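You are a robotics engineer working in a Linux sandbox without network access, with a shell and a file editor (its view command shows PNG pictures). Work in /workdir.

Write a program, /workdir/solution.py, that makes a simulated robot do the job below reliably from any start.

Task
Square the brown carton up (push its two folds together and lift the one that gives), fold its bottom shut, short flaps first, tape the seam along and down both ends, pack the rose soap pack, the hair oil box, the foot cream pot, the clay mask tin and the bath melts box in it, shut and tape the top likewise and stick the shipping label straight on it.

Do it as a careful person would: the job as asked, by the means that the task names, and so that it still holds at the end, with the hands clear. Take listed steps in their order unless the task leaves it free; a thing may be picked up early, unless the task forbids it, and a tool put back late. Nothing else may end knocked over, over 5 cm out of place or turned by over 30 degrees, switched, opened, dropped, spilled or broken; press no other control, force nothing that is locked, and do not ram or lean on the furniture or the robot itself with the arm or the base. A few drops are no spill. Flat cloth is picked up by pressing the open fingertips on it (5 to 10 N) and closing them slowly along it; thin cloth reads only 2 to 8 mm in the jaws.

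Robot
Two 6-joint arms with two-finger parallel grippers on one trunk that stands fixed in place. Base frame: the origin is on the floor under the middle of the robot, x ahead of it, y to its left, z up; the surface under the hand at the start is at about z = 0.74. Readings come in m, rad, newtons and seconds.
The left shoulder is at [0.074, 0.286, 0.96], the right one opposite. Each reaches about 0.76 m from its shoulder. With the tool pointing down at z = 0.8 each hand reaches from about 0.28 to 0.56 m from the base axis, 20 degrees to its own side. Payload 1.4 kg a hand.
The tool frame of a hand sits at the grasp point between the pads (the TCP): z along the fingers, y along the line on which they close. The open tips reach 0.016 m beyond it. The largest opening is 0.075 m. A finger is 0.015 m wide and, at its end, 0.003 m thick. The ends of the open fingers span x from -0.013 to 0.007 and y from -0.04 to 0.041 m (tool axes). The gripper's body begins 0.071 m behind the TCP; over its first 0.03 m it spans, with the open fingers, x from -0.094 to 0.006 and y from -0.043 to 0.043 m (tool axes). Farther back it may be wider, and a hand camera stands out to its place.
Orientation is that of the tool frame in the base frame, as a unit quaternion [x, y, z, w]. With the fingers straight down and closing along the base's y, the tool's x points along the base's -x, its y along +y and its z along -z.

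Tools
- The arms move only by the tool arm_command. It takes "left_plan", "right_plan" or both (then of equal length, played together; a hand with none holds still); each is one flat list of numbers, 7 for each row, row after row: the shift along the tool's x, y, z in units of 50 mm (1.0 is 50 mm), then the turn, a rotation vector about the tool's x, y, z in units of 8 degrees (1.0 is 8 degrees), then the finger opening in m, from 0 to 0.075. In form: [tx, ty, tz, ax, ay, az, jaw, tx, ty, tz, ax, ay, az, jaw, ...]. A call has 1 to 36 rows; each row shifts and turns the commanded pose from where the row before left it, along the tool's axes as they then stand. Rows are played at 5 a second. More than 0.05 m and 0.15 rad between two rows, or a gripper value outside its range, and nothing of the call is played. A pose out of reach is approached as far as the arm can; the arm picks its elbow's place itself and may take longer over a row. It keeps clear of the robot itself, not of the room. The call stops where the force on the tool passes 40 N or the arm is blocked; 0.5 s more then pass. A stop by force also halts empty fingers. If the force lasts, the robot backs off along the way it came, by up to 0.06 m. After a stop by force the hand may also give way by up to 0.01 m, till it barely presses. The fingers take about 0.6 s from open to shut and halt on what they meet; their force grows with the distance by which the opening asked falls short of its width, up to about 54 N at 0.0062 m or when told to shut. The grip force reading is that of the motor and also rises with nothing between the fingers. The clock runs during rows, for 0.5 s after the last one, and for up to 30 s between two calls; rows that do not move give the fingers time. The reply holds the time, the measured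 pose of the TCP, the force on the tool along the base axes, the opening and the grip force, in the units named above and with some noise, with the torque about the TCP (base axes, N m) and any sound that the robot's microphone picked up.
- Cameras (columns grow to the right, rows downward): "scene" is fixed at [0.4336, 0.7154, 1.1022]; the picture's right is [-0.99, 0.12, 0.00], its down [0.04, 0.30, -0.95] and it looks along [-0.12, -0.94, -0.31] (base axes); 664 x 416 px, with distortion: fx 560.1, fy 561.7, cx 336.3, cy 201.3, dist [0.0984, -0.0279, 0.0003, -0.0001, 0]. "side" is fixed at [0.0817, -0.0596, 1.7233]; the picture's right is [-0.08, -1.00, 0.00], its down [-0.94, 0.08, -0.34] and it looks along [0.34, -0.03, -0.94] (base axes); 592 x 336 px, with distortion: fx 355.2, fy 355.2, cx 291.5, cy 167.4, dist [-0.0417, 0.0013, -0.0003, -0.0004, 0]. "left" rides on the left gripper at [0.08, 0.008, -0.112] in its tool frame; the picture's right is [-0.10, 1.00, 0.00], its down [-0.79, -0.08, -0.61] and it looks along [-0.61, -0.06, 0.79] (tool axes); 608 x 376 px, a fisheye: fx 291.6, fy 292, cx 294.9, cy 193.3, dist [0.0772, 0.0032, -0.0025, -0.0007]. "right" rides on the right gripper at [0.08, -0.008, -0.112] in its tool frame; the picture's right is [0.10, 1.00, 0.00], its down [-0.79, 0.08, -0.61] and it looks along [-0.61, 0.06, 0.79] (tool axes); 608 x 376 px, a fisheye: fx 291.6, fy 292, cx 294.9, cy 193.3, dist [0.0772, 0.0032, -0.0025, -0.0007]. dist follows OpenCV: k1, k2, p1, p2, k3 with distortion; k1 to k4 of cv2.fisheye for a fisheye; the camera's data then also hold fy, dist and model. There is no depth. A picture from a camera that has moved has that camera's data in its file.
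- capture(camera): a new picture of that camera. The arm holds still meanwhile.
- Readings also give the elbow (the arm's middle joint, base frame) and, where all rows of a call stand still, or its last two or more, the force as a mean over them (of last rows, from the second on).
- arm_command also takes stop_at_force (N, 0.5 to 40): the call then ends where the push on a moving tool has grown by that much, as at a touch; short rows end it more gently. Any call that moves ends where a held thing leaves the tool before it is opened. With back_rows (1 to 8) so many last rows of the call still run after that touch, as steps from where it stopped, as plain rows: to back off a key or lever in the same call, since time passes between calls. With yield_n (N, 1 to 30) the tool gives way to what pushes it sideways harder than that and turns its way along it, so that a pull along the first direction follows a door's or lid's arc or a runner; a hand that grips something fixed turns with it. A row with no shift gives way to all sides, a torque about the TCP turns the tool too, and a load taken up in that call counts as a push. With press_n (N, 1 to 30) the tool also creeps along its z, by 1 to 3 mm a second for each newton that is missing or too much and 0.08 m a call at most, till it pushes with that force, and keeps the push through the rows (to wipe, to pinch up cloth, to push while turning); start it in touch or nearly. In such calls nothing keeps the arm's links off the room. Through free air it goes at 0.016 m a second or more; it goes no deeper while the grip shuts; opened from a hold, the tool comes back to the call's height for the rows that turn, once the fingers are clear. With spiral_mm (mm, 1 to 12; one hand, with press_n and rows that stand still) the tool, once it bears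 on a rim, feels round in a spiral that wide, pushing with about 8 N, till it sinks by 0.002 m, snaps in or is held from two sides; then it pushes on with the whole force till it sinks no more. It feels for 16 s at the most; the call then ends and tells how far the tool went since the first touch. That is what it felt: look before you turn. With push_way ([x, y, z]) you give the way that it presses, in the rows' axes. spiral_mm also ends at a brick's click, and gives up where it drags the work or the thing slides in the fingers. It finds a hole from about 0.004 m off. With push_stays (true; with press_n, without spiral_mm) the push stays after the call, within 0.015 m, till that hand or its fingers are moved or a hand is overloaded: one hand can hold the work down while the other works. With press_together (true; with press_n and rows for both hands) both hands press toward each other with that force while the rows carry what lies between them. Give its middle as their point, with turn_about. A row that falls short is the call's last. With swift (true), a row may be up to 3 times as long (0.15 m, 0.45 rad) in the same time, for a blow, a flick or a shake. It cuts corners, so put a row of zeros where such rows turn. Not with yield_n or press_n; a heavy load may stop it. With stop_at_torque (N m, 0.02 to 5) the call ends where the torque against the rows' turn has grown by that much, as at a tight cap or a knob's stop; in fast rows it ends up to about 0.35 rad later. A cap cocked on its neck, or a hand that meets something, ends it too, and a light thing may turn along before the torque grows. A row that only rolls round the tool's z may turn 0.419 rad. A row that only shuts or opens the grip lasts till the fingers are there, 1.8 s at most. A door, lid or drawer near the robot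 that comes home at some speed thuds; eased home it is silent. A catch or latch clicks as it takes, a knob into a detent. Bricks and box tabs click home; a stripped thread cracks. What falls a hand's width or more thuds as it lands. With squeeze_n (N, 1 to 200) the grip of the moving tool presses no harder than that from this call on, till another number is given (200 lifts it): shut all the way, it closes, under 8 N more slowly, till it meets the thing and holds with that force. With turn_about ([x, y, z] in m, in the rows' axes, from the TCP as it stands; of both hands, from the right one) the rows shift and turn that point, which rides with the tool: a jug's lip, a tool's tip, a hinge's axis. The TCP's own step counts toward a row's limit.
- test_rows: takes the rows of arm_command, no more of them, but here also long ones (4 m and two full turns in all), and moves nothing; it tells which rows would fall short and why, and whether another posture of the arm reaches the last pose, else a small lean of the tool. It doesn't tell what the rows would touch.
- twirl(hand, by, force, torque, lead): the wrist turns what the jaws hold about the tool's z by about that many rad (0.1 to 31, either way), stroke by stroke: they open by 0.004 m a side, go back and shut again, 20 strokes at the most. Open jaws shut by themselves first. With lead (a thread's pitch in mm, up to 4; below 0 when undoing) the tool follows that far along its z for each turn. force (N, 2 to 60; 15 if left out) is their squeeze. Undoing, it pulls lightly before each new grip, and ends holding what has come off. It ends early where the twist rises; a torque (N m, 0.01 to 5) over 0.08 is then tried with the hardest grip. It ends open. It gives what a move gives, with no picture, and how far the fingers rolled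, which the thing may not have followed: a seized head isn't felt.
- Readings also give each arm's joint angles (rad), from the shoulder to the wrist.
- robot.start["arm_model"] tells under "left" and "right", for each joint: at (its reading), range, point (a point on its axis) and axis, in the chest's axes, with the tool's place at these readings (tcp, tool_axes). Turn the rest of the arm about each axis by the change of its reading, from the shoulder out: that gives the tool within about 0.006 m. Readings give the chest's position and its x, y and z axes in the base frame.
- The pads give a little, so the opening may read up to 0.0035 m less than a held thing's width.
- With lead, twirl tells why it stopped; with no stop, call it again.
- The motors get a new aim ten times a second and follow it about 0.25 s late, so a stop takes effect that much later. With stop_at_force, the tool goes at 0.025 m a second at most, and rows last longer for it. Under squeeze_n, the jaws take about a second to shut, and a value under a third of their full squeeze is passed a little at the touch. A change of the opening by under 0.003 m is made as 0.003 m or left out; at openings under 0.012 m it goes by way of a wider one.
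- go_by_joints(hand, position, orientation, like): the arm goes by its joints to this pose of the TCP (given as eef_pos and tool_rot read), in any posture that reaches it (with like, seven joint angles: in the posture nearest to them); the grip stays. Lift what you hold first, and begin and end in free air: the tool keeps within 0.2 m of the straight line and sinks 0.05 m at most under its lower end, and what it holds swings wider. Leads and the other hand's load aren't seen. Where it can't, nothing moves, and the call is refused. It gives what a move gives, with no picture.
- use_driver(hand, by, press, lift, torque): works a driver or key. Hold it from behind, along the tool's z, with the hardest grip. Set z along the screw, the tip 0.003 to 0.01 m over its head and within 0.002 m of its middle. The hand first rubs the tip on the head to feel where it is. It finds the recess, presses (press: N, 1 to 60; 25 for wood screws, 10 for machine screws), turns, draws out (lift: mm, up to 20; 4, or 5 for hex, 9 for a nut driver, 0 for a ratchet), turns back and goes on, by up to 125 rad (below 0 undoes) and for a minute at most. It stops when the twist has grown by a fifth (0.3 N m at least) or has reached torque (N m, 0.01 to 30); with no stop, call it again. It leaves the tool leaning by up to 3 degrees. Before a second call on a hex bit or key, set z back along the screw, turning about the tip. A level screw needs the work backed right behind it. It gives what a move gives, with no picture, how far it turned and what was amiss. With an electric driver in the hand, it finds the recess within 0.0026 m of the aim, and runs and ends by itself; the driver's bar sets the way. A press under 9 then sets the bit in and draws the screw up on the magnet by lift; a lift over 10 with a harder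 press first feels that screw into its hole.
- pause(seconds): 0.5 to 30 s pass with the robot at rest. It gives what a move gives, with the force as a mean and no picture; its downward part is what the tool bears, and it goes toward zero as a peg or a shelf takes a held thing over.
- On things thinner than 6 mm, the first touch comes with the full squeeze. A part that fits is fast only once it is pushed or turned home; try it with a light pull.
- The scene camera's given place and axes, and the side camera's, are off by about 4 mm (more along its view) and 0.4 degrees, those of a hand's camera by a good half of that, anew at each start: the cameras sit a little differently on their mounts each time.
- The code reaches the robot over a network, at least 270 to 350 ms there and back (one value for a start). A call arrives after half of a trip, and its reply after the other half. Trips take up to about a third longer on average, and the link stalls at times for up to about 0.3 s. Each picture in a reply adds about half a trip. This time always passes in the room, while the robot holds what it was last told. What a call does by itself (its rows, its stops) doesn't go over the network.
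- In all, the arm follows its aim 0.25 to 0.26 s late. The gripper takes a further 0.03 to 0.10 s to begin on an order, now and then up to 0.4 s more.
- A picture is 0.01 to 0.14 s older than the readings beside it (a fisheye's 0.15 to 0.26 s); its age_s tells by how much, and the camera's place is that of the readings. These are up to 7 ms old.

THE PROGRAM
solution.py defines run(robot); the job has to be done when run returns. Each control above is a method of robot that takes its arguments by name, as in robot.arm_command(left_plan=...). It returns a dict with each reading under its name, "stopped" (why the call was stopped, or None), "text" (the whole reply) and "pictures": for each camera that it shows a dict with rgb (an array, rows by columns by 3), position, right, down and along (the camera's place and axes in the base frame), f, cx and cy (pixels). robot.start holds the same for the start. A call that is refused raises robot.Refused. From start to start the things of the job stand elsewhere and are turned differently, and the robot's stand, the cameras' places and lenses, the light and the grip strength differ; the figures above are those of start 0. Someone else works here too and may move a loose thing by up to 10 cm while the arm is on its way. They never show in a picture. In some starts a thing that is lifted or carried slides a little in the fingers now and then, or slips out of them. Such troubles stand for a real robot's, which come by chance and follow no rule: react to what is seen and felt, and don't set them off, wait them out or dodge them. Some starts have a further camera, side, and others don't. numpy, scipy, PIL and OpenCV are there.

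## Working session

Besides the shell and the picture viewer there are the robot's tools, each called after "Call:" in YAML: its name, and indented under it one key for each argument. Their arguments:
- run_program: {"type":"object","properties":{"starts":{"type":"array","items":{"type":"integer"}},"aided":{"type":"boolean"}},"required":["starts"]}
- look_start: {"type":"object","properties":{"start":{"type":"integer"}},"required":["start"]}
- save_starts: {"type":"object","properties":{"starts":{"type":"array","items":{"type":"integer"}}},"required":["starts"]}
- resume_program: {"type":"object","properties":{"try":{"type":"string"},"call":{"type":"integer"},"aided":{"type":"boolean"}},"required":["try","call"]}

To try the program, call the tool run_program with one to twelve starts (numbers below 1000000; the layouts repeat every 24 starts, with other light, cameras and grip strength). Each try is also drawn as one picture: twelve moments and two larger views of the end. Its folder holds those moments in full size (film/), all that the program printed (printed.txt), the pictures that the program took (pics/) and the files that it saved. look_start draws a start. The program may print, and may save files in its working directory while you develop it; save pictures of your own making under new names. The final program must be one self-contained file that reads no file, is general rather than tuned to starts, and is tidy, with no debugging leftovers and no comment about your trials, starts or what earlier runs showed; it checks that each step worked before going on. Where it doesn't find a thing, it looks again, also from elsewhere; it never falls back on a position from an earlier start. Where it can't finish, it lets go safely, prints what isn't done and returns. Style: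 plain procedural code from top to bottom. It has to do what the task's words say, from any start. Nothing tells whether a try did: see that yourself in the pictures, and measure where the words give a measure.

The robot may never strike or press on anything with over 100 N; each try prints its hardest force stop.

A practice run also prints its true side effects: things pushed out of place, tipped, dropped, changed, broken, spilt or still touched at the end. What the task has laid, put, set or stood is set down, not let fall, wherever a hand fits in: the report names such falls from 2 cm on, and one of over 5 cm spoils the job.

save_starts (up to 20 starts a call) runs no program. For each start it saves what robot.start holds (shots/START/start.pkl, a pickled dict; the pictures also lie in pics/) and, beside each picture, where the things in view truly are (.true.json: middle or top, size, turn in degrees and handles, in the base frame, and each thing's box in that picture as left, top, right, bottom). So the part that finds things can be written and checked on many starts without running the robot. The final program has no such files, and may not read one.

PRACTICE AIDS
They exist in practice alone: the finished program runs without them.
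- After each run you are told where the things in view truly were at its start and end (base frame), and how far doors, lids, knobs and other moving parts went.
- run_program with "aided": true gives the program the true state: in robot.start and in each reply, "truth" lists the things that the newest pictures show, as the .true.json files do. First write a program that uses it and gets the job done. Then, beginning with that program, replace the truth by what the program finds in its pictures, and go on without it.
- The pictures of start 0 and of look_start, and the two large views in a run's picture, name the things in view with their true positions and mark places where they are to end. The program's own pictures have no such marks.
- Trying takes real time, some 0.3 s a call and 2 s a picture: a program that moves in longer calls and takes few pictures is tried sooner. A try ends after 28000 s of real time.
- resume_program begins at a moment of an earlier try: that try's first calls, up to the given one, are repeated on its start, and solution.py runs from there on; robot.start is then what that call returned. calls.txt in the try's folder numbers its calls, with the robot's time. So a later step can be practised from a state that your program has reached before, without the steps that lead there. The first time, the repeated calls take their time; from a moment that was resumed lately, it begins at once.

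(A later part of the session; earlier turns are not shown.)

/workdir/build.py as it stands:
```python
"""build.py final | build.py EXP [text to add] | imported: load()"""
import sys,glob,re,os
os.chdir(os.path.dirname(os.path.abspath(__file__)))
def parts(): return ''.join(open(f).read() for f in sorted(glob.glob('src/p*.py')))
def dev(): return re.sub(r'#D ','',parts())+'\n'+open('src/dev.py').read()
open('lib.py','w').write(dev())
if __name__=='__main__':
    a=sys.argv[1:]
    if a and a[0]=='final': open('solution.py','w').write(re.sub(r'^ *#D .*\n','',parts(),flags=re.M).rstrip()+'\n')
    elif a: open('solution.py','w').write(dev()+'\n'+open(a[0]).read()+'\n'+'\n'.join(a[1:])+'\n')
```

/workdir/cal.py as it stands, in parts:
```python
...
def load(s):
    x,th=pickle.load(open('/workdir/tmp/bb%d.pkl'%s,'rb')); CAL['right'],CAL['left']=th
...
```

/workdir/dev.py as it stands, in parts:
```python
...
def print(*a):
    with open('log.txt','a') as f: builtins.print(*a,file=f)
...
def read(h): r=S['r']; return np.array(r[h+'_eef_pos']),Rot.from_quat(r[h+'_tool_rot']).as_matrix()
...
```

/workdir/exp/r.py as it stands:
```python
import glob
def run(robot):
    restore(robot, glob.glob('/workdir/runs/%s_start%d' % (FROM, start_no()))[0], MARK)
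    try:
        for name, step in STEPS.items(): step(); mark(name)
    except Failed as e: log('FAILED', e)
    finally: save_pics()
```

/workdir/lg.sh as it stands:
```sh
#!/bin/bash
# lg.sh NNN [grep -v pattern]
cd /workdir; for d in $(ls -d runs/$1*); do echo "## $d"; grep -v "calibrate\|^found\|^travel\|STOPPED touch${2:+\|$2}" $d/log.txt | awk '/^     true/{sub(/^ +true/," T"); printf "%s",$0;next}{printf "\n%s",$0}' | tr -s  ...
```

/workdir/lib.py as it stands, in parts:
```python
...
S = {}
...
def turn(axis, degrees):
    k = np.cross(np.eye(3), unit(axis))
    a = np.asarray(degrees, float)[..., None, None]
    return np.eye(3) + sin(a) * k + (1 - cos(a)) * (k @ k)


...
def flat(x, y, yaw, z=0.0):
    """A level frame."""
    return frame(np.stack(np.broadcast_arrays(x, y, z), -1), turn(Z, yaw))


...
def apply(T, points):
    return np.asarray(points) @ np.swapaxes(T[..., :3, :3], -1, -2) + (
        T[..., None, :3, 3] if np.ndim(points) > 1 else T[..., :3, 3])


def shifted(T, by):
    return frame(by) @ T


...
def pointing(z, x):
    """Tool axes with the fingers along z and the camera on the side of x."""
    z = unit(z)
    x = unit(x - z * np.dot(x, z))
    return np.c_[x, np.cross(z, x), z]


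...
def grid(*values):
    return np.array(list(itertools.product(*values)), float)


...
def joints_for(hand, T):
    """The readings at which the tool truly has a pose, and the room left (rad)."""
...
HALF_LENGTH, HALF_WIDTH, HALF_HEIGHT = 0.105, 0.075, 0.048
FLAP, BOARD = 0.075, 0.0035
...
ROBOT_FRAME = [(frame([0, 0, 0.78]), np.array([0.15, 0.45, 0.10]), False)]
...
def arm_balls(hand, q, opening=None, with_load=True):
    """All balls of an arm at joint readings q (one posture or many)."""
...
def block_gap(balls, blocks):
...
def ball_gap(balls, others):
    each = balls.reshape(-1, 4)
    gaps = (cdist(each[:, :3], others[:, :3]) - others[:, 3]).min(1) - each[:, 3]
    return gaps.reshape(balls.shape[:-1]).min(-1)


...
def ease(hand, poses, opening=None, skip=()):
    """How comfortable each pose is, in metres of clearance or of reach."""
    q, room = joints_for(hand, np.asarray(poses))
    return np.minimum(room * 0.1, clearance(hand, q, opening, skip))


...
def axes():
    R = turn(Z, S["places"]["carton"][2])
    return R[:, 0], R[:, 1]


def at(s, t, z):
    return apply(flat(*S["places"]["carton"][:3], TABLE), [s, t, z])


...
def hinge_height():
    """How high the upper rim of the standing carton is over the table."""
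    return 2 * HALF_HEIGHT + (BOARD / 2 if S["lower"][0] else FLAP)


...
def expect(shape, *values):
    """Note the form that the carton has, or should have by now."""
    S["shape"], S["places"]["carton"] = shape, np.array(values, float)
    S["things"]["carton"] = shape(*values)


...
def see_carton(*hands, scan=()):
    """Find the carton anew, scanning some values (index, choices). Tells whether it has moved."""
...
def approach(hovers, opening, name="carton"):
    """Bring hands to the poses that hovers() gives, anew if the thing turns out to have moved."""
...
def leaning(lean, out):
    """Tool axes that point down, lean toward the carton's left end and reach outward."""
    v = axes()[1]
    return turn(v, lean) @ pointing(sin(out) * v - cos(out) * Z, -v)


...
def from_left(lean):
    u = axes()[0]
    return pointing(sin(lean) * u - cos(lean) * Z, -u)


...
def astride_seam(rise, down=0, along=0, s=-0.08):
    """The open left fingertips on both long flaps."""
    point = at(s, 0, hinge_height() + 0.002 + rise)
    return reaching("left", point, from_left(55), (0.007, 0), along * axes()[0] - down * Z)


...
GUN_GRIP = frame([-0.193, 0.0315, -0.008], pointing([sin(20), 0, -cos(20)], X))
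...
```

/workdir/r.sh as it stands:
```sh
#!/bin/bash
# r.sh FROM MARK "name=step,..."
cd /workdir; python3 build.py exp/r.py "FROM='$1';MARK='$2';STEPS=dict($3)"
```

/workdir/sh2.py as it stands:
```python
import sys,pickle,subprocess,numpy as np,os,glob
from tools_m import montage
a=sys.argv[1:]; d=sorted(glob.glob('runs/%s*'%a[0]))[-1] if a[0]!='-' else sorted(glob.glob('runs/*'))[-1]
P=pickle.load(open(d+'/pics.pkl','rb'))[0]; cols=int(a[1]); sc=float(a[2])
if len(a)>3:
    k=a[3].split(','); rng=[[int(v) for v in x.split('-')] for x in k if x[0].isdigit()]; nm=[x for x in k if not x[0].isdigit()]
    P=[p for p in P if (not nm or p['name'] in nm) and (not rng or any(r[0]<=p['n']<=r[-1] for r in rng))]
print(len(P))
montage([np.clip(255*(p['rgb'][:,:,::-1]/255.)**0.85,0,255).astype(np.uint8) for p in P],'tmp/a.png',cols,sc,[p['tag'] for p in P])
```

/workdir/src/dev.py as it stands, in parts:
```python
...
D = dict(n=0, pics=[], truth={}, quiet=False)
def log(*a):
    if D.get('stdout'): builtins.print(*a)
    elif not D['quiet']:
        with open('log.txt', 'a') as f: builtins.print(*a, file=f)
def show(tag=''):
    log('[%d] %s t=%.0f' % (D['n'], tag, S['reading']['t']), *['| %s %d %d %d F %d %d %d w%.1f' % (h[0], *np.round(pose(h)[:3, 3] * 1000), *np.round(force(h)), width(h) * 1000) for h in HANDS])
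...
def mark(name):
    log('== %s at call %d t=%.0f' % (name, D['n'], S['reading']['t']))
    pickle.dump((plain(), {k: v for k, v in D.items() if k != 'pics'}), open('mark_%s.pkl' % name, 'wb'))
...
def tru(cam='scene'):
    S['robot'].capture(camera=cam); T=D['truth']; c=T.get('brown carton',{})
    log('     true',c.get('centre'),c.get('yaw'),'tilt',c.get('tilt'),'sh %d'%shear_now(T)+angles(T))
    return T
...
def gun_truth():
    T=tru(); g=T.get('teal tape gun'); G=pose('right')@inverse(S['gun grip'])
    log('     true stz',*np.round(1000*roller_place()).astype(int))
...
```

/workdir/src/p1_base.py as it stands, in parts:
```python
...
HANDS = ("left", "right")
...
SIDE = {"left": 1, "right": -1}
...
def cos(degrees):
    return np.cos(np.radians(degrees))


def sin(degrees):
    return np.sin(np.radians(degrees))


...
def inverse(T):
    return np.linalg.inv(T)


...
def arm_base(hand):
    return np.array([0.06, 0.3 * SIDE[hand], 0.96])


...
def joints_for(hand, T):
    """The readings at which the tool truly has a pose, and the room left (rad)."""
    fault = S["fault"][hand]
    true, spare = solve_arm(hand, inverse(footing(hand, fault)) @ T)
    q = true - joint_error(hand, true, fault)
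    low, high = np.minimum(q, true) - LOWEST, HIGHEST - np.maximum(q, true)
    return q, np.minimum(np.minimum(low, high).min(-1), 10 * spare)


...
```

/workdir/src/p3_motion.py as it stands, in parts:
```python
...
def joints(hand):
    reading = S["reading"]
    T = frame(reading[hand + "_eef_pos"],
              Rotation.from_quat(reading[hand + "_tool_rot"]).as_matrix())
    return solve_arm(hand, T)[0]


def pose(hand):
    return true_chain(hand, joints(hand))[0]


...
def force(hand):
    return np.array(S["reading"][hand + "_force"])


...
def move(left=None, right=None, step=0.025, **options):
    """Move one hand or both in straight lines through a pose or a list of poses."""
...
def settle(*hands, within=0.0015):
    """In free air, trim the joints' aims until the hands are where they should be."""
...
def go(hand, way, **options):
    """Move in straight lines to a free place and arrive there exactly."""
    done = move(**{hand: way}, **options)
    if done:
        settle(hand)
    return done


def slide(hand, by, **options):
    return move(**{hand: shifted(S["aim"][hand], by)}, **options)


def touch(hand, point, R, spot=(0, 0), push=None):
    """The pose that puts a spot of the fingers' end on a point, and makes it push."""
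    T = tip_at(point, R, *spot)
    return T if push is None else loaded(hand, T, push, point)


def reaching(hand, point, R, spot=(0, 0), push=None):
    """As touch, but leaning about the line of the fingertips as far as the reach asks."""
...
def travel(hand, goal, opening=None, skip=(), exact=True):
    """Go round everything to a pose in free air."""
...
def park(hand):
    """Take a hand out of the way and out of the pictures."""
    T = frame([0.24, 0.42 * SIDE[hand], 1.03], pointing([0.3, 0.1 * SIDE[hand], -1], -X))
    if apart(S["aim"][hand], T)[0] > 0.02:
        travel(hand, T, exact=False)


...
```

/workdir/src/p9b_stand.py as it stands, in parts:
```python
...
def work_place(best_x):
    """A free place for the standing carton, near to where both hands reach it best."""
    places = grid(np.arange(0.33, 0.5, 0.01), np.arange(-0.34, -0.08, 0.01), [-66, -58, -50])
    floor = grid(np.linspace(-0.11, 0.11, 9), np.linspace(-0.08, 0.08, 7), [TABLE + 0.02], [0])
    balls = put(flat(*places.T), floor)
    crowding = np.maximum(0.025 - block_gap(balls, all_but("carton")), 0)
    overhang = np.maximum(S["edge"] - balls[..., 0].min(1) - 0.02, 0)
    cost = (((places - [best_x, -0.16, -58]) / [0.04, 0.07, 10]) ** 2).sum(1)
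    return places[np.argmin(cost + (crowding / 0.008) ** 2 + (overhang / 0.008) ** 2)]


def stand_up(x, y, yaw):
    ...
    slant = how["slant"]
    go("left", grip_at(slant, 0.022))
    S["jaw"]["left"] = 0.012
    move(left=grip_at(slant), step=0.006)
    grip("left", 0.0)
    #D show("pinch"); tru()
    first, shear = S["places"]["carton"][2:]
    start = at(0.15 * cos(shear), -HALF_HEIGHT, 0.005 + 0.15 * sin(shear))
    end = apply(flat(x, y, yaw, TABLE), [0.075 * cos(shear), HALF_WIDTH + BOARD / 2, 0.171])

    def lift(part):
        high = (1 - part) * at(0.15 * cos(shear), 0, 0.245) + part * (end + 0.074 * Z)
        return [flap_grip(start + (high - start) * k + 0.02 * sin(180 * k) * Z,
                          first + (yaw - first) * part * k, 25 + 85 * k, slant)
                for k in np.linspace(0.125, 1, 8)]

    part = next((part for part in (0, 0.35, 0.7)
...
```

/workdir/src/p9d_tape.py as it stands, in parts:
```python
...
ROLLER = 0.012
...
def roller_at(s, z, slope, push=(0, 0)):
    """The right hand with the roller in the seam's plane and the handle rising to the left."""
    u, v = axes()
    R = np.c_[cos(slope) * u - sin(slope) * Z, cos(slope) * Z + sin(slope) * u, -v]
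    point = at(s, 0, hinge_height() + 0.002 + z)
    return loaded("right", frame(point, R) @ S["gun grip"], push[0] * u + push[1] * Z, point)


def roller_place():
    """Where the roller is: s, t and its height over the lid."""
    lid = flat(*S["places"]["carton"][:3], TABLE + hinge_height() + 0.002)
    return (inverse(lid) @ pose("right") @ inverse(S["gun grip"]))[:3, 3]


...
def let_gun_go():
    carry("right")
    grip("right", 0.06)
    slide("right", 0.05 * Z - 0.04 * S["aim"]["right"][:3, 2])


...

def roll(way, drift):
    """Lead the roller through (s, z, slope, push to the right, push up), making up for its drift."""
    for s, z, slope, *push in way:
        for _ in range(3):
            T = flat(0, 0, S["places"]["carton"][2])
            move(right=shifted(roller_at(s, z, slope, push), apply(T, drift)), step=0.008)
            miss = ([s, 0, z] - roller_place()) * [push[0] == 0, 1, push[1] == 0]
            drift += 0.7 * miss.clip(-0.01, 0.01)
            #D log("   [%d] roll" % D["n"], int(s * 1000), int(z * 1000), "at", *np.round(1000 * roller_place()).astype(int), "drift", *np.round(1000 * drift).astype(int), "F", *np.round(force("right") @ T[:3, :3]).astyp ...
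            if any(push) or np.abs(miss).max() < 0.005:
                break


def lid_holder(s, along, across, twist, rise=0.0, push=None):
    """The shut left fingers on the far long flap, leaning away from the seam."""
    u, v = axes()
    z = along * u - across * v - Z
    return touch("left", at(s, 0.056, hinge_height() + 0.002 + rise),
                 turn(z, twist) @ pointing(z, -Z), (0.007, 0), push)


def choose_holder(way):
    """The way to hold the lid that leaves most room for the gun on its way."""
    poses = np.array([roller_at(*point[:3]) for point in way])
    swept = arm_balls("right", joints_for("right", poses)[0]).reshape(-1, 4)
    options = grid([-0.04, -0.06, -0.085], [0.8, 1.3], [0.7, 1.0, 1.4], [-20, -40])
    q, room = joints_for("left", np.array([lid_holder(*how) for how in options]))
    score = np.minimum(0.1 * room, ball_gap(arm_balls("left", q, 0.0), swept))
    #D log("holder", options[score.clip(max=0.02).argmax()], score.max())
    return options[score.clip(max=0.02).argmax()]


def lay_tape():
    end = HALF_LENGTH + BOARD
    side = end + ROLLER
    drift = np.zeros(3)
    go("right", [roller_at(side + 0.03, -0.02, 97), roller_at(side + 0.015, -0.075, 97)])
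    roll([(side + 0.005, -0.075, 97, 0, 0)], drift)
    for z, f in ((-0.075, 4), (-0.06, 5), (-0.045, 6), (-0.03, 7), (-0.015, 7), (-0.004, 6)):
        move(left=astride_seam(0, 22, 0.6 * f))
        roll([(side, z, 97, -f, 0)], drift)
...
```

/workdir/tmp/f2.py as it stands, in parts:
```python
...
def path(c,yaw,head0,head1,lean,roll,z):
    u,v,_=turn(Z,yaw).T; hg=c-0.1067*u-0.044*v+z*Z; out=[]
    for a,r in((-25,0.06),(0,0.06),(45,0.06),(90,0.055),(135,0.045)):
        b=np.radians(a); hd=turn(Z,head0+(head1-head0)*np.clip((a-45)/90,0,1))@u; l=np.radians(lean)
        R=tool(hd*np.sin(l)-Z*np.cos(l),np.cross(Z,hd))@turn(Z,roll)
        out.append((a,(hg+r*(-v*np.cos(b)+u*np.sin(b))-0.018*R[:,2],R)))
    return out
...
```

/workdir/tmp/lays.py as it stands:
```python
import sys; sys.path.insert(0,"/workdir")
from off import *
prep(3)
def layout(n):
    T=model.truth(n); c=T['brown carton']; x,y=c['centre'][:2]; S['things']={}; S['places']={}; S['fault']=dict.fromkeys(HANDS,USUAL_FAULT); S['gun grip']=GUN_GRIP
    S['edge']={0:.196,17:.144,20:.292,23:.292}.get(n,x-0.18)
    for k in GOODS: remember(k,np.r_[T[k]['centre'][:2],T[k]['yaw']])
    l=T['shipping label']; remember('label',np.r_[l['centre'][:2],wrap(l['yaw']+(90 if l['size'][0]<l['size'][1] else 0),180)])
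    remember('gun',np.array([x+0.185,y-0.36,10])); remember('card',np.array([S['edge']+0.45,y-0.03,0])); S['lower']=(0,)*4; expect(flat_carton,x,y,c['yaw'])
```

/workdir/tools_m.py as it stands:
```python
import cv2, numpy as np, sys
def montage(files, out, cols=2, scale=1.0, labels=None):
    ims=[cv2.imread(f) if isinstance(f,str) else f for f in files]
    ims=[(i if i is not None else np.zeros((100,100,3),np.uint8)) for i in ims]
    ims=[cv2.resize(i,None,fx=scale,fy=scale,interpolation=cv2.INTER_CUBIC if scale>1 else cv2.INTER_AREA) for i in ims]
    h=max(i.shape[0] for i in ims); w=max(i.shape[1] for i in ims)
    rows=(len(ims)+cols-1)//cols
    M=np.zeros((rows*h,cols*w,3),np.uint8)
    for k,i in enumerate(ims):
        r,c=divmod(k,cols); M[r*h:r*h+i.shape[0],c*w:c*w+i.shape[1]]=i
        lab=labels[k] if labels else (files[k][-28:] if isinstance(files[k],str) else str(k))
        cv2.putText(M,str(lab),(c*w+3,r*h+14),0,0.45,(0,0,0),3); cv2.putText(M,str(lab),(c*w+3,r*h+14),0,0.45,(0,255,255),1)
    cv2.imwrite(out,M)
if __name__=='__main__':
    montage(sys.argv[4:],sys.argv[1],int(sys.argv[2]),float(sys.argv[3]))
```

```bash
cd /workdir; cat tmp/wp.py; grep -h "seen" runs/061_start6/log.txt runs/062_start6/log.txt runs/064_start6/log.txt | cut -c1-110
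```

```text
import sys; sys.path.insert(0,"/workdir")
from off import *
prep(3); S['things']={}; S['gun grip']=GUN_GRIP; S['fault']=dict.fromkeys(HANDS,USUAL_FAULT)
E_=0.1085+0.012
def groups():
    yield 'rpinch','right',[right_flap_grip(0.07),right_flap_grip()],0
    yield 'lfold','left',[left_folder(-25,0.11),left_folder(0,.06),left_folder(122,.05),wall_stop(0.02),wall_stop(0.03,0.07)],0
    yield 'rfold','right',[right_folder(-25,0.11),right_folder(-22,.065),right_folder(125,.05),right_folder(25,.13)],0
    yield 'far','left',[long_flap_grip(FAR,0,0.07),long_flap_grip(FAR,-8),long_flap_grip(FAR,62),long_flap_grip(FAR,60,.06)],0
    yield 'near','left',[long_flap_grip(NEAR,0,0.07),long_flap_grip(NEAR,0),long_flap_grip(NEAR,62),long_flap_grip(NEAR,58,.06)],0
    yield 'chord','right',[across_short_flaps(0.09,s=-0.025),across_short_flaps(),across_short_flaps(0.095,-0.012,-0.035,35)],0
    yield 'press','right',[shifted(presser(FAR,50),0.05*Z),presser(FAR,90),presser(NEAR,30,reach=0.11)],0
    yield 'astr','left',[astride_seam(0.065,s=-0.1),astride_seam(0)],0
    yield 'lid','left',[lid_holder(0.03),lid_holder()],0
    yield 'tapeR','right',[roller_at(0.14,-0.05,97),roller_at(E_,0,97),roller_at(0.1,0.012,85),roller_at(0.02,0.012,80)],1
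    yield 'tapeL','right',[roller_at(-0.1085,0.012,50),roller_at(-E_,0,38),roller_at(-E_,-0.05,36),roller_at(-E_-0.04,-0.05,55)],1
def scores(x,y,yaw,low):
    S['lower']=(90,)*4 if low else (0,)*4; expect(standing,x,y,yaw,90,0,0,0,0); out={}
    for n,h,P,g in groups():
        S['held']['right']=put(inverse(GUN_GRIP),gun_balls()) if g else None
        out[n]=ease(h,P,0.03,('carton','arm')).min()
    return out
if __name__=='__main__':
  for low in(0,1):
    for yaw in(-45,-55,-65,-75):
        print('low',low,'yaw',yaw)
        for x in(0.34,0.38,0.42,0.46,0.5):
            r=[]
            for y in(-0.05,-0.1,-0.15,-0.2,-0.25):
                o=scores(x,y,yaw,low); k=min(o,key=o.get); r.append('%4d %-6s'%(o[k]*1000,k))
            print('  ',x,*r)
   seen [  0.523  -0.189 -87.944  91.518] 0.80 err -1 -2 yaw 0.1 sh 91
   seen [  0.429  -0.175 -66.71   90.57   -1.488  -0.094  -0.301   1.8  ] 0.69 err 5 2 yaw -0.7 sh 89
   seen [  0.426  -0.176 -65.125  89.32    1.833  -0.488  -3.085  -1.969] 0.75 err 1 -1 yaw -0.1 sh 89
   seen [  0.424  -0.184 -63.503  88.227   0.677   0.501  -2.528  52.393] 0.69 err 1 0 yaw 0.5 sh 87 lB=52
   seen [  0.433  -0.182 -63.066  88.824  -1.189  75.604  -9.784  72.001] 0.65 err 1 1 yaw 0.9 sh 89 bB=-4 lB=
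   seen [  0.436  -0.167 -60.461  93.967   0.361  89.996  90.105  88.991] 0.11 err 62 19 yaw 6.5 sh 87 bB=33 b
   seen [  0.378  -0.174 -71.505  92.272  51.671  88.196  61.871  86.839] 0.54 err -4 0 yaw -0.5 sh 89 bB=33 f
   seen [  0.379  -0.177 -70.479  89.119  90.291  89.142  92.16   88.681] 0.55 err -2 -1 yaw 0.5 sh 89 bB=31 f
   seen [  0.431  -0.182 -61.386  86.277   3.087  89.997  90.513  88.284] 0.69 err 1 0 yaw 0.6 sh 87 bB=90 lB=
   seen [  0.44   -0.176 -61.476  87.886  54.159  89.757  52.897  86.703] 0.68 err 0 1 yaw -0.5 sh 87 bB=52 fB
   seen [  0.44   -0.177 -60.783  87.624  89.403  89.757  90.327  86.703] 0.61 err 0 0 yaw 0.2 sh 87 bB=90 fB=
   seen gun [ 0.71  -0.511 32.728] 0.71 err 145 31 yaw -0.3
   seen [  0.441  -0.177 -60.857  87.322  87.597  89.757  86.411  86.703] 0.85 err 1 0 yaw 0.1 sh 87
   seen [  0.444  -0.183 -58.405  87.008  88.838  89.757  85.383  86.703] 0.78 err 0 -1 yaw 0.6 sh 87
```

```bash
cd /workdir; python3 - <<'E'
p='src/p9d_tape.py'; s=open(p).read()
i=s.index('def roll(way, drift):')
s=s[:i]+'''def roll(way, drift):
    """Lead the roller through (s, z, slope, push to the right, push up), making up for its drift."""
    for s, z, slope, *push in way:
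        for _ in range(3):
            T = flat(0, 0, S["places"]["carton"][2])
            done = move(right=shifted(roller_at(s, z, slope, push), apply(T, drift)), step=0.008)
            miss = ([s, 0, z] - roller_place()) * [push[0] == 0, 1, push[1] == 0]
            drift[:] = np.clip(drift + 0.6 * done * miss.clip(-0.01, 0.01), -0.015, 0.015)
            #D log("   [%d] roll" % D["n"], int(s * 1000), int(z * 1000), "at", *np.round(1000 * roller_place()).astype(int), "drift", *np.round(1000 * drift).astype(int), "F", *np.round(force("right") @ T[:3, :3]).astype(int), "rips", rips())
            if any(push) or np.abs(miss).max() < 0.005:
                break


def rips():
    """How often the tape has been heard to come off the roll."""
    return "".join(S["heard"]).count("rip")


def lid_holder(s, along, across, twist, rise=0.0, push=None):
    """The shut left fingers on the far long flap, leaning away from the seam."""
    u, v = axes()
    z = along * u - across * v - Z
    return touch("left", at(s, 0.056, hinge_height() + 0.002 + rise),
                 turn(z, twist) @ pointing(z, -Z), (0.007, 0), push)


def choose_holder():
    """The gun's slope at the left end, and the way to hold the lid that leaves it most room."""
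    options = grid([-0.05, -0.085], [0.8, 1.3], [0.6, 1.0, 1.4], [0, -40, -80])
    q, room = joints_for("left", np.array([lid_holder(*how) for how in options]))
    left, found = arm_balls("left", q, 0.0), []
    for slope in (33, 24, 15):
        poses = np.array([roller_at(s, z, slope) for s, z in ((-0.09, 0.012), (-0.125, 0.012), (-0.125, -0.06))])
        right, spare = joints_for("right", poses)
        arm, laden = (arm_balls("right", right, with_load=load).reshape(-1, 4) for load in (False, True))
        score = np.min([0.2 * room, ball_gap(left, laden), ball_gap(left, arm) - 0.02], 0)
        score = np.minimum(score, min(0.2 * spare.min(), block_gap(arm, ROBOT_FRAME) + 0.015, 0.025))
        found.append((score.max(), slope, options[score.argmax()]))
    #D log("holder", found)
    return max(found, key=lambda each: each[0] + 0.0003 * each[1])[1:]


def lay_tape():
    end = HALF_LENGTH + BOARD
    side = end + ROLLER
    drift = np.zeros(3)
    go("right", [roller_at(side + 0.03, -0.02, 97), roller_at(side + 0.015, -0.075, 97)])
    roll([(side + 0.005, -0.075, 97, 0, 0)], drift)
    for z, push in ((-0.075, 4), (-0.07, 7), (-0.05, 7), (-0.03, 7), (-0.015, 7), (-0.004, 6)):
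        move(left=astride_seam(0, 22, 0.6 * push))
        roll([(side, z, 97, -push, 0)], drift)
    move(left=astride_seam(0, 20, 1))
    roll([(side - 0.002, -0.002, 97, -1, 0), (side - 0.004, 0.008, 95, -1, 0), (end, 0.012, 91, 0, 0),
          (end - 0.012, ROLLER, 87, 0, -3), (0.07, ROLLER, 82, 0, -7), (0.02, ROLLER, 78, 0, -7)], drift)
    #D show("half"); gun_truth()
    slope, how = choose_holder()
    move(left=[astride_seam(0.01), astride_seam(0.04, s=-0.095)])
    park("left")
    roll([(s, ROLLER, np.interp(s, [-0.09, 0.02], [slope, 78]), 0, -7)
          for s in (-0.005, -0.03, -0.06, -0.09)], drift)
    S["busy"] = ["right"]
    see_carton()
    travel("left", lid_holder(*how, 0.03), 0.0)
    move(left=lid_holder(*how, 0, -22 * Z), step=0.01)
    #D show("held"); mark("held")
    roll([(-0.102, ROLLER, slope, 0, -4), (-side - 0.005, 0.014, slope, 0, 0),
          (-side - 0.005, -0.002, slope, 0, 0)], drift)
    for z, push in ((-0.004, 4), (-0.008, 7), (-0.025, 8), (-0.042, 8), (-0.06, 8)):
        move(left=lid_holder(*how, 0, -22 * Z - 0.6 * push * axes()[0]))
        roll([(-side, z, slope, push, 0)], drift)
    #D show("down"); gun_truth()
    move(right=[roller_at(-side - 0.02, -0.06, slope), roller_at(-side - 0.07, -0.05, slope)], step=0.01)
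    move(left=lid_holder(*how, 0.04))
    S["busy"] = []
    park("left")
    see_carton()
'''
open(p,'w').write(s)
E
./r.sh 064 gun "taped=lay_tape,laid=lambda:put_gun_down(S['places']['gun']),seen=inspect_ends"
```

```text
(no output)
```

Call:
resume_program:
  try: "064_start6"
  call: 256
  aided: true

```text
start 6: the program ran to its end; ended at 599 s after 73 calls; force stops 1, the hardest at 40 N; side effects: none; picture: runs/069_start6/film.png
truly, at the start (base frame, m): brown carton middle [0.525, -0.155, 0.742], turned -90.0 degrees; rose soap pack middle [0.443, 0.167, 0.754], turned 77.0 degrees; brown carton inside top [0.483, -0.155, 0.818], turned -90.0 degrees; hair oil box middle [0.535, 0.183, 0.757], turned 78.0 degrees; foot cream pot middle [0.4, -0.02, 0.759], turned -7.0 degrees; clay mask tin middle [0.543, 0.063, 0.754], turned 20.0 degrees; bath melts box middle [0.421, 0.079, 0.758], turned 4.0 degrees; shipping label middle [0.64, 0.115, 0.815], turned -90.0 degrees; purple face cloth middle [0.452, 0.385, 0.768], its own corners [[0.475, 0.497, 0.743], [0.511, 0.38, 0.745], [0.418, 0.271, 0.743], [0.516, 0.402, 0.786]], 21% lying open; brown carton left bottom flap middle [0.443, -0.125, 0.748], turned to 0.0 degrees (shut 90.0, open 0.0); brown carton front bottom flap middle [0.439, -0.155, 0.742], turned to 0.0 degrees (shut 90.0, open 0.0); brown carton back bottom flap middle [0.439, -0.305, 0.751], turned to 0.0 degrees (shut 90.0, open 0.0); brown carton left wall middle [0.525, -0.125, 0.748], turned to 2.0 degrees (shut 90.0, open 0.0); brown carton right bottom flap middle [0.443, -0.335, 0.744], turned to -0.0 degrees (shut 90.0, open 0.0); brown carton back wall middle [0.525, -0.305, 0.751], turned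 to 178.0 degrees (shut 90.0, open 0.0); brown carton left top flap middle [0.607, -0.125, 0.748], turned to 0.0 degrees (shut 90.0, open 0.0)
truly, at the end (base frame, m): brown carton middle [0.379, -0.217, 0.864], turned -58.0 degrees; rose soap pack middle [0.443, 0.167, 0.754], turned 77.0 degrees; brown carton inside top [0.444, -0.177, 0.906], turned -58.0 degrees; hair oil box middle [0.535, 0.183, 0.757], turned 78.0 degrees; foot cream pot middle [0.399, -0.015, 0.759], turned -7.0 degrees; clay mask tin middle [0.543, 0.063, 0.754], turned 20.0 degrees; bath melts box middle [0.421, 0.079, 0.758], turned 4.0 degrees; shipping label middle [0.64, 0.115, 0.815], turned -90.0 degrees; brown carton front bottom flap middle [0.411, -0.197, 0.912], turned to 90.3 degrees (shut 90.0, open 0.0); brown carton right bottom flap middle [0.483, -0.237, 0.908], turned to 90.0 degrees (shut 90.0, open 0.0); brown carton right wall middle [0.502, -0.27, 0.864], turned to 87.4 degrees (shut 90.0, open 0.0); purple face cloth middle [0.452, 0.385, 0.768], its own corners [[0.475, 0.497, 0.743], [0.511, 0.38, 0.745], [0.418, 0.271, 0.743], [0.516, 0.402, 0.786]], 21% lying open; brown carton front top flap middle [0.38, -0.217, 0.778], turned to 1.3 degrees (shut 90.0, open 0.0); brown carton left bottom flap middle [0.408, -0.122, 0.908], turned to 90.0 degrees (shut 90.0, open 0.0); brown carton back bottom flap middle [0.48, -0.162, 0.912], turned to 90.3 degrees (shut 90.0, open 0.0); brown carton right top flap middle [0.502, -0.27, 0.782], turned to 0.1 degrees (shut 90.0, open 0.0)
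truly, parts that move: brown carton left bottom flap turns from 90 (shut) to 0 (open) degrees: 0 at the start, 0 to 90 on the way, 90 at the end; brown carton front bottom flap turns from 90 (shut) to 0 (open) degrees: 0 at the start, 0 to 90.3 on the way, 90.3 at the end; brown carton back bottom flap turns from 90 (shut) to 0 (open) degrees: 0 at the start, 0 to 90.3 on the way, 90.3 at the end; brown carton left wall turns from 90 (shut) to 0 (open) degrees: 2 at the start, 2 to 87.4 on the way, 87.4 at the end; brown carton right bottom flap turns from 90 (shut) to 0 (open) degrees: -0 at the start, -0 to 90 on the way, 90 at the end; brown carton back wall turns from 90 (shut) to 0 (open) degrees: 178 at the start, 92.6 to 178 on the way, 92.6 at the end; brown carton left top flap turns from 90 (shut) to 0 (open) degrees: 0 at the start, 0 to 2.5 on the way, 1.4 at the end; brown carton right wall turns from 90 (shut) to 0 (open) degrees: 87.4 at the start, 87.4 to 87.4 on the way, 87.4 at the end
```

```bash
cd /workdir; N=70 ./lg.sh 069; python3 sh2.py 069 2 1 left,right
```

```text
## runs/069_start6

 [260] roll 125 -75 at 124 0 -77 drift 1 0 1 F 4 4 -3 rips 0
 [262] roll 120 -75 at 116 2 -75 drift 1 -1 1 F 3 -1 -6 rips 0
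 [264] roll 120 -70 at 110 3 -68 drift 1 -3 0 F 9 1 -5 rips 0
 [266] roll 120 -50 at 107 -1 -52 drift 1 -2 2 F 6 0 -6 rips 0
 [268] roll 120 -30 at 105 -2 -30 drift 1 -1 2 F 7 0 -6 rips 1
 [270] roll 120 -15 at 102 -1 -13 drift 1 0 1 F 5 -1 -7 rips 2
 [272] roll 120 -4 at 103 0 -5 drift 1 0 1 F 5 -2 -7 rips 2
 [274] roll 118 -2 at 115 1 -2 drift 1 -1 1 F 2 2 -4 rips 2
 [275] roll 116 8 at 113 4 11 drift 1 -3 -1 F 3 2 -2 rips 2
 [276] roll 108 12 at 109 1 14 drift 1 -4 -2 F 4 3 -1 rips 2
 [277] roll 96 12 at 108 1 13 drift -5 -4 -2 F 4 3 2 rips 3
 [278] roll 70 12 at 74 3 13 drift -7 -6 -2 F 2 3 4 rips 4
 [279] roll 20 12 at 16 -1 14 drift -5 -6 -2 F 2 2 5 rips 6
[279] half t=496 | l 396 -102 917 F 0 0 18 w50.4 | r 443 -180 1126 F 3 -1 5 w21.8 T [0.368, -0.207, 0.864] -62.0 tilt 90 sh 87 T stz 16 -1 14
holder [(np.float64(-0.0035394805221579777), 33, array([ -0.085, 1.3 , 1. , -80. ])), (np.float64(-0.002955410076059966), 24, array([-0.085, 1.3 , 1. , 0. ])), (np.float64(0.0164319264824121
 [283] roll -5 12 at -21 1 14 drift 1 -6 -2 F 1 0 5 rips 7
 [284] roll -30 12 at -38 0 15 drift 6 -6 -2 F 1 1 5 rips 8
 [285] roll -60 12 at -57 -11 14 drift 5 0 -2 F 3 0 6 rips 9
 [286] roll -90 12 at -83 -15 12 drift 0 6 -2 F 3 -2 6 rips 10
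 seen [ 0.429 -0.173 -61.718 86.918 87.97 89.757 91.31 86.703] 0.47 err 1 -4 yaw 0.3 sh 87
[292] held t=526 | l 433 -59 917 F 1 4 25 w0.0 | r 305 52 1009 F 0 -2 6 w21.9
== held at call 292 t=526
 [293] roll -102 12 at -105 -2 13 drift 2 8 -2 F 4 -1 0 rips 12
 [294] roll -125 14 at -130 1 9 drift 5 7 2 F 4 -3 -5 rips 12
 [295] roll -125 14 at -128 0 12 drift 7 7 3 F -3 3 -6 rips 12
 [296] roll -125 -2 at -123 -3 2 drift 6 9 0 F 1 0 -1 rips 12
 [298] roll -120 -4 at -113 -9 3 drift 6 14 -4 F -3 -1 -1 rips 12
 [300] roll -120 -8 at -111 -6 -6 drift 6 15 -5 F -1 -3 -3 rips 13
 [302] roll -120 -25 at -107 -5 -19 drift 6 15 -9 F -4 0 -2 rips 14
 [304] roll -120 -42 at -107 -5 -39 drift 6 15 -11 F -4 -1 -2 rips 15
 [306] roll -120 -60 at -106 -6 -58 drift 6 15 -12 F -3 -2 -1 rips 15
[306] down t=544 | l 435 -61 917 F 3 -2 23 w0.0 | r 298 87 931 F -3 2 -1 w21.8 T [0.371, -0.216, 0.864] -59.0 tilt 90 sh 87 T stz -106 -6 -58
 [309] heard: snap
 seen [ 0.447 -0.18 -59.018 87.689 85.673 89.581 84.817 86.703] 0.75 err 1 0 yaw -1.0 sh 87
== taped at call 312 t=554
[321] laid t=575 | l 242 413 1030 F 0 1 0 w0.0 | r 532 -590 763 F 1 -2 0 w21.8
 [323] STOPPED stopped in row 4 (right hand): the force on the tool passed its limit at 40 N (the readings are from
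== laid at call 323 t=577
choose right view [0.06 0.03 0.4 ] ease 0.022
== seen at call 329 t=599

2
```

View /workdir/tmp/a.png

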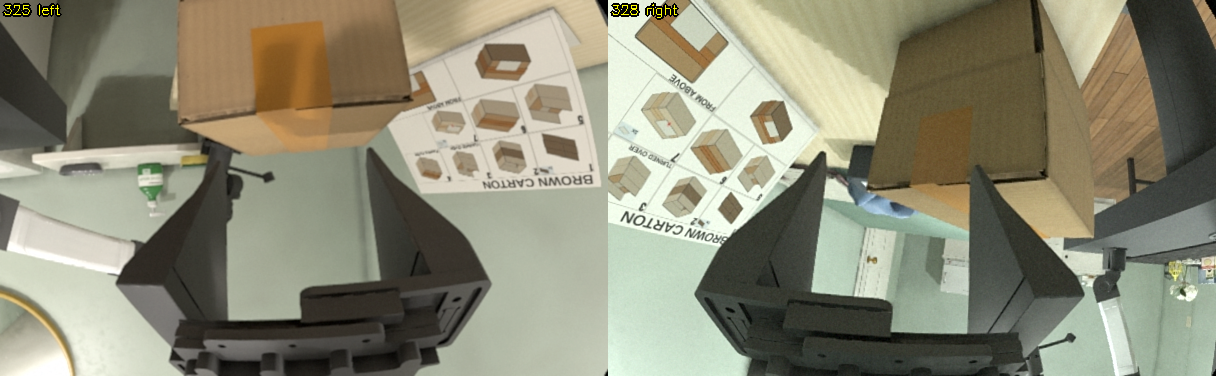

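```bash
cd /workdir; ls runs/069_start6/film | head -20; tail -12 runs/069_start6/calls.txt; cat runs/069_start6/printed.txt | tail -5; grep -n "323" runs/069_start6/log.txt | cut -c1-600; python3 - <<'E'
import sys; sys.path.insert(0,'/workdir')
from off import *
s,d=pickle.load(open('runs/069_start6/mark_laid.pkl','rb')); S.clear(); S.update(s)
print(S['reading']['text'][:900]); print(np.degrees(joints('right')), S['places']['gun'], pose('right')[:3,3])
E
```

```text
00_463s.png
01_488s.png
02_488s.png
03_496s.png
04_515s.png
05_544s.png
06_544s.png
07_544s.png
08_554s.png
09_588s.png
10_588s.png
11_599s.png
318 570.8 s arm_command
319 572.0 s arm_command
320 573.6 s arm_command
321 574.7 s arm_command
322 575.9 s arm_command
323 577.3 s arm_command
324 582.4 s arm_command
325 582.7 s capture
326 587.9 s arm_command
327 595.4 s arm_command
328 595.7 s capture
329 599.3 s arm_command
45:   [323] STOPPED stopped in row 4 (right hand): the force on the tool passed its limit at 40 N (the readings are from
46:== laid at call 323 t=577
t: 577.3
left_eef_pos: [0.2407, 0.4153, 1.0325]
left_tool_rot: [0.029, 0.985, 0.065, 0.157]
left_force: [0.5, -0.4, 0.3]
left_torque: [0.01, -0.03, 0.01]
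left_width: 0.0
left_finger_force: 40.1
left_joint angles: [-0.497, -0.365, 0.0, 1.913, 1.257, 1.525, -0.548]
left_elbow: [-0.0051, 0.264, 1.2071]
right_eef_pos: [0.5296, -0.5761, 0.7809]
right_tool_rot: [0.947, 0.286, 0.13, -0.062]
right_force: [-0.1, 0.4, 0.5]
right_torque: [0.12, -0.04, -0.08]
right_width: 0.0597
right_finger_force: 0.1
right_joint angles: [-0.693, 1.222, 0.0, 0.784, 1.096, 1.285, 1.869]
right_elbow: [0.2661, -0.471, 1.0501]
right joints allow a turn about the tool's z of: [0.175, -0.349]
chest position: [0.0, 0.0, 0.96]
chest axes: [[1.0, 0.0, 0.0], [0.0, 1.0, 0.0], [0.0, 0.0, 1.0]]
stops so far: 1, the hardest at 40 N
stopped in row 4 (right hand): the force on the tool passed its limit at 40 N (the readings are fr
[-39.676  70.001  44.837  62.785  73.599 107.057] [ 0.71  -0.511 32.728] [ 0.527 -0.589  0.788]
```

View /workdir/runs/069_start6/film.png

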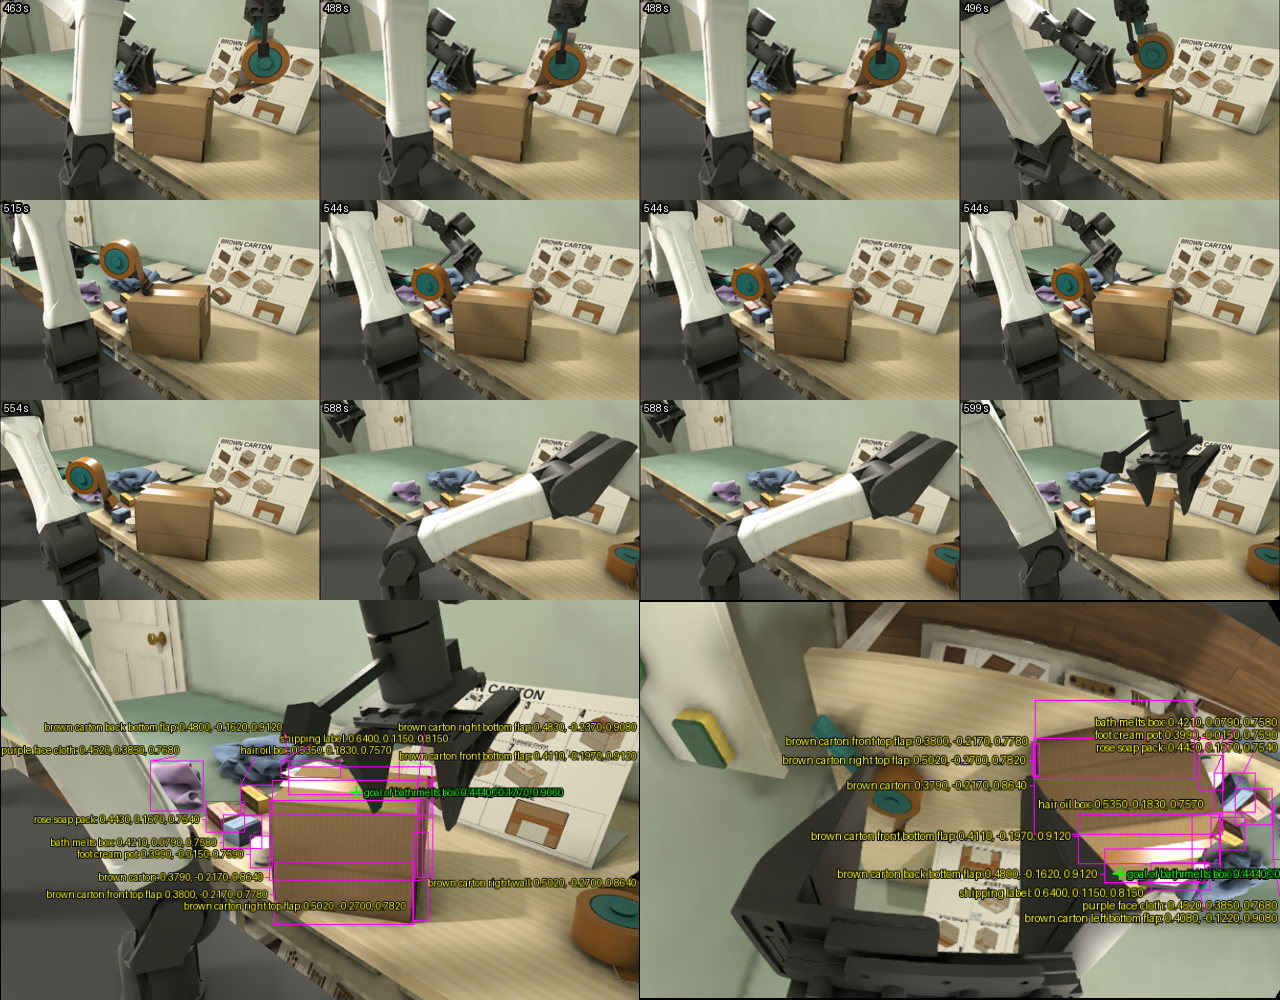

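```bash
cd /workdir; grep -h "laid\|STOPPED s" runs/06[5-8]*/log.txt | cut -c1-200;  python3 - <<'E'
import sys; sys.path.insert(0,'/workdir')
from off import *
s,d=pickle.load(open('runs/069_start6/mark_laid.pkl','rb')); S.clear(); S.update(s)
print(S['reading']['text'][-520:]); print(S['places']['card'], S['gun grip'], GUN_GRIP)
E
```

```text
[297] laid t=536 | l 238 413 1034 F 0 0 1 w50.4 | r 531 -589 759 F 5 -5 2 w21.8
== laid at call 299 t=538
[297] laid t=534 | l 239 413 1034 F 0 1 1 w50.4 | r 537 -589 767 F -1 0 1 w21.9
== laid at call 299 t=536
[317] laid t=559 | l 238 412 1031 F 1 1 0 w0.0 | r 655 -474 899 F 3 -1 -6 w21.8
== laid at call 319 t=562
4, -0.08]
right_width: 0.0597
right_finger_force: 0.1
right_joint angles: [-0.693, 1.222, 0.0, 0.784, 1.096, 1.285, 1.869]
right_elbow: [0.2661, -0.471, 1.0501]
right joints allow a turn about the tool's z of: [0.175, -0.349]
chest position: [0.0, 0.0, 0.96]
chest axes: [[1.0, 0.0, 0.0], [0.0, 1.0, 0.0], [0.0, 0.0, 1.0]]
stops so far: 1, the hardest at 40 N
stopped in row 4 (right hand): the force on the tool passed its limit at 40 N (the readings are from after the stop); the commanded pose is now the measured one
[ 0.777 -0.219  0.292] [[ 0.95  -0.008  0.311 -0.197]
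 [-0.009 -1.    -0.     0.032]
 [ 0.311 -0.002 -0.95  -0.007]
 [ 0.     0.     0.     1.   ]] [[ 0.94   0.     0.342 -0.193]
 [ 0.    -1.     0.     0.032]
 [ 0.342  0.    -0.94  -0.008]
 [ 0.     0.     0.     1.   ]]
```

```bash
cd /workdir; python3 - <<'E'
def sub(p,a,b):
    s=open(p).read(); assert a in s,(p,a); open(p,'w').write(s.replace(a,b))
sub('src/p1_base.py','10 * spare)','10 * spare - 0.05)')
sub('src/p9d_tape.py','''slide("right", 0.05 * Z - 0.04 * S["aim"]["right"][:3, 2])''','''slide("right", -0.055 * S["aim"]["right"][:3, 2])''')
sub('src/p9d_tape.py','''for s in (-0.005, -0.03, -0.06, -0.09)], drift)''','''for s in np.linspace(0.005, -0.09, 8)], drift)''')
sub('src/p9b_stand.py','''HALF_WIDTH + BOARD / 2, 0.171])''','''HALF_WIDTH + BOARD / 2, hinge_height()])''')
sub('src/p9b_stand.py','''at(0.15 * cos(shear), 0, 0.245)''','''at(0.15 * cos(shear), 0, hinge_height() + 0.074)''')
sub('src/p9b_stand.py','''    cost = (((places - [best_x, -0.16, -58]) / [0.04, 0.07, 10]) ** 2).sum(1)
    return places[np.argmin(cost + (crowding / 0.008) ** 2 + (overhang / 0.008) ** 2)]
''','''    cramped = np.maximum(-0.04 - apply(inverse(flat(*places.T)), arm_base("left"))[:, 1], 0)
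    cost = (((places - [best_x, -0.17, -58]) / [0.04, 0.08, 8]) ** 2).sum(1)
    cost += (crowding / 0.008) ** 2 + (overhang / 0.008) ** 2 + (cramped / 0.02) ** 2
    return places[np.argmin(cost)]
''')
sub('src/p9b_stand.py','[-66, -58, -50])','[-66, -62, -58, -54, -50])')
open('src/p9e_turn.py','w').write('''# ------------------------------------------------------- turning the carton over

def on_end_wall(hand, angle, gap=0.0, rise=0.0, push=0):
    """Fingertips on an end wall of the carton that has tipped away by an angle."""
    u = axes()[0]
    depth = (HALF_HEIGHT + FLAP) * cos(angle) + (HALF_WIDTH + BOARD + 0.02) * sin(angle)
    point = at(-SIDE[hand] * (HALF_LENGTH + BOARD + gap), angle / 90 * 0.04 - 0.02, depth + rise)
    if hand == "left":
        return touch(hand, point, turn(u, 45 - angle) @ from_left(57), (-0.008, 0), push * u)
    return reaching(hand, point, leaning(36, 25), push=-push * u)


def tip_over():
    """Hold the carton between its end walls and lay it on its far wall."""
    def both(*steps, **options):
        return move(*[[on_end_wall(hand, *step) for step in steps] for hand in HANDS], **options)

    approach(lambda: {hand: on_end_wall(hand, 0, 0.04, 0.03) for hand in HANDS}, 0.0)
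    S["jaw"]["left"] = 0.05
    both((0, 0.025), (0, 0.008))
    settle(*HANDS)
    both((0, 0, 0, 3), (0, 0, 0, 11), step=0.005)
    #D show("clamped"); tru()
    both(*[(angle, 0, 0.022, 11) for angle in range(0, 46, 15)], step=0.012)
    #D show("45"); tru()
    both(*[(angle, 0, 0.022, 11) for angle in range(60, 91, 15)], step=0.012)
    #D show("90"); tru()
    both((90, 0, -0.003, 11), (90, 0, -0.003, 2), step=0.005)
    #D show("down"); tru()
    both((90, 0.03), (90, 0.045, 0.07))
    S["lower"] = (90, 90, 90, 90)
    expect(lying, *at(0, 0.02, 0)[:2], S["places"]["carton"][2], 90)
    see_carton(*HANDS)


''')
E
python3 build.py; cat > tmp/t1.py <<'E'
import sys; sys.path.insert(0,"/workdir/tmp")
from lays import *
S['weight']={}
for n in range(24):
    layout(n); w=work_place(0.37); w2=work_place(0.42); expect(standing,*w,90,90,90,90,90); r=[]
    for h in HANDS:
        P=[on_end_wall(h,*a) for a in[(0,.04,.03),(0,0),(0,0,.022),(45,0,.022),(90,0,.022),(90,0),(90,.045,.07)]]
        r.append((1000*ease(h,P,0.05*(h=='left'),('carton','arm'))).round().astype(int))
    print(n,w,w2,*r)
E
python3 tmp/t1.py
```

```text
0 [  0.37  -0.17 -58.  ] [  0.41  -0.18 -58.  ] [19 28 32 33 33 33 33] [26 33 33 31 33 33 18]
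1 [  0.4   -0.17 -58.  ] [  0.41  -0.18 -58.  ] [32 32 32 33 33 33 33] [20 33 33 25 33 33 11]
2 [  0.35  -0.22 -58.  ] [  0.42  -0.23 -58.  ] [ 0 11 19 32 33 33 31] [14 33 30 19 33 33 11]
3 [  0.37  -0.17 -58.  ] [  0.41  -0.18 -58.  ] [19 28 32 33 33 33 33] [26 33 33 31 33 33 18]
4 [  0.36  -0.22 -58.  ] [  0.39  -0.25 -54.  ] [10 20 29 32 33 33 33] [12 33 29 18 33 33 11]
5 [  0.4   -0.21 -58.  ] [  0.42  -0.21 -58.  ] [32 32 32 33 33 33 33] [11 33 25 13 32 33 12]
6 [  0.45  -0.18 -54.  ] [  0.45  -0.18 -54.  ] [32 32 32 33 33 33 33] [14 17 12 10 11 12 13]
7 [  0.37  -0.21 -58.  ] [  0.41  -0.19 -58.  ] [19 28 32 32 33 33 33] [13 33 31 19 33 33 12]
8 [  0.39  -0.17 -58.  ] [  0.41  -0.18 -58.  ] [32 30 32 33 33 33 33] [22 33 33 28 33 33 11]
9 [  0.4   -0.17 -58.  ] [  0.41  -0.18 -58.  ] [32 32 32 33 33 33 33] [20 33 33 25 33 33 11]
10 [  0.37  -0.17 -58.  ] [  0.41  -0.18 -58.  ] [19 28 32 33 33 33 33] [26 33 33 31 33 33 18]
11 [  0.37  -0.17 -58.  ] [  0.41  -0.18 -58.  ] [19 28 32 33 33 33 33] [26 33 33 31 33 33 18]
12 [  0.37  -0.17 -58.  ] [  0.41  -0.18 -58.  ] [19 28 32 33 33 33 33] [26 33 33 31 33 33 18]
13 [  0.34  -0.25 -58.  ] [  0.43  -0.28 -58.  ] [-8  1  9 32 33 33 22] [11 29 22 11 32 33 11]
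14 [  0.37  -0.17 -58.  ] [  0.41  -0.18 -58.  ] [19 28 32 33 33 33 33] [26 33 33 31 33 33 18]
15 [  0.37  -0.19 -58.  ] [  0.4   -0.23 -58.  ] [19 28 32 33 33 33 33] [20 33 33 25 33 33 11]
16 [  0.38  -0.17 -58.  ] [  0.41  -0.18 -58.  ] [29 28 32 33 33 33 33] [24 33 33 30 33 33 15]
17 [  0.39  -0.29 -58.  ] [  0.4   -0.29 -58.  ] [32 30 32 32 33 33 33] [11 12 10 12 12 14 11]
18 [  0.38  -0.21 -58.  ] [  0.42  -0.21 -58.  ] [29 28 32 33 33 33 33] [11 33 29 17 33 33 12]
19 [  0.38  -0.26 -58.  ] [  0.43  -0.23 -58.  ] [29 28 32 32 33 33 33] [12 20 13 12 21 28 11]
20 [  0.4   -0.17 -58.  ] [  0.41  -0.18 -58.  ] [32 32 32 33 33 33 33] [20 33 33 25 33 33 11]
21 [  0.37  -0.17 -58.  ] [  0.41  -0.18 -58.  ] [19 28 32 33 33 33 33] [26 33 33 31 33 33 18]
22 [  0.38  -0.23 -58.  ] [  0.42  -0.21 -58.  ] [29 28 32 32 33 33 33] [11 30 23 11 31 33 10]
23 [  0.4   -0.27 -62.  ] [  0.44  -0.25 -58.  ] [32 32 32 33 33 33 33] [12 22 14 11 21 28 13]
```

```bash
cd /workdir; sed -i 's/turn(u, 45 - angle) @ from_left(57)/turn(u, 38 - angle) @ from_left(55)/; s/on_end_wall(hand, 0, 0.04, 0.03)/on_end_wall(hand, 0, 0.035, 0.04)/' src/p9e_turn.py; ./r.sh 069 seen "tipped=tip_over,stand=lambda:stand_up(*work_place(0.42))"
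```

```text
(no output)
```

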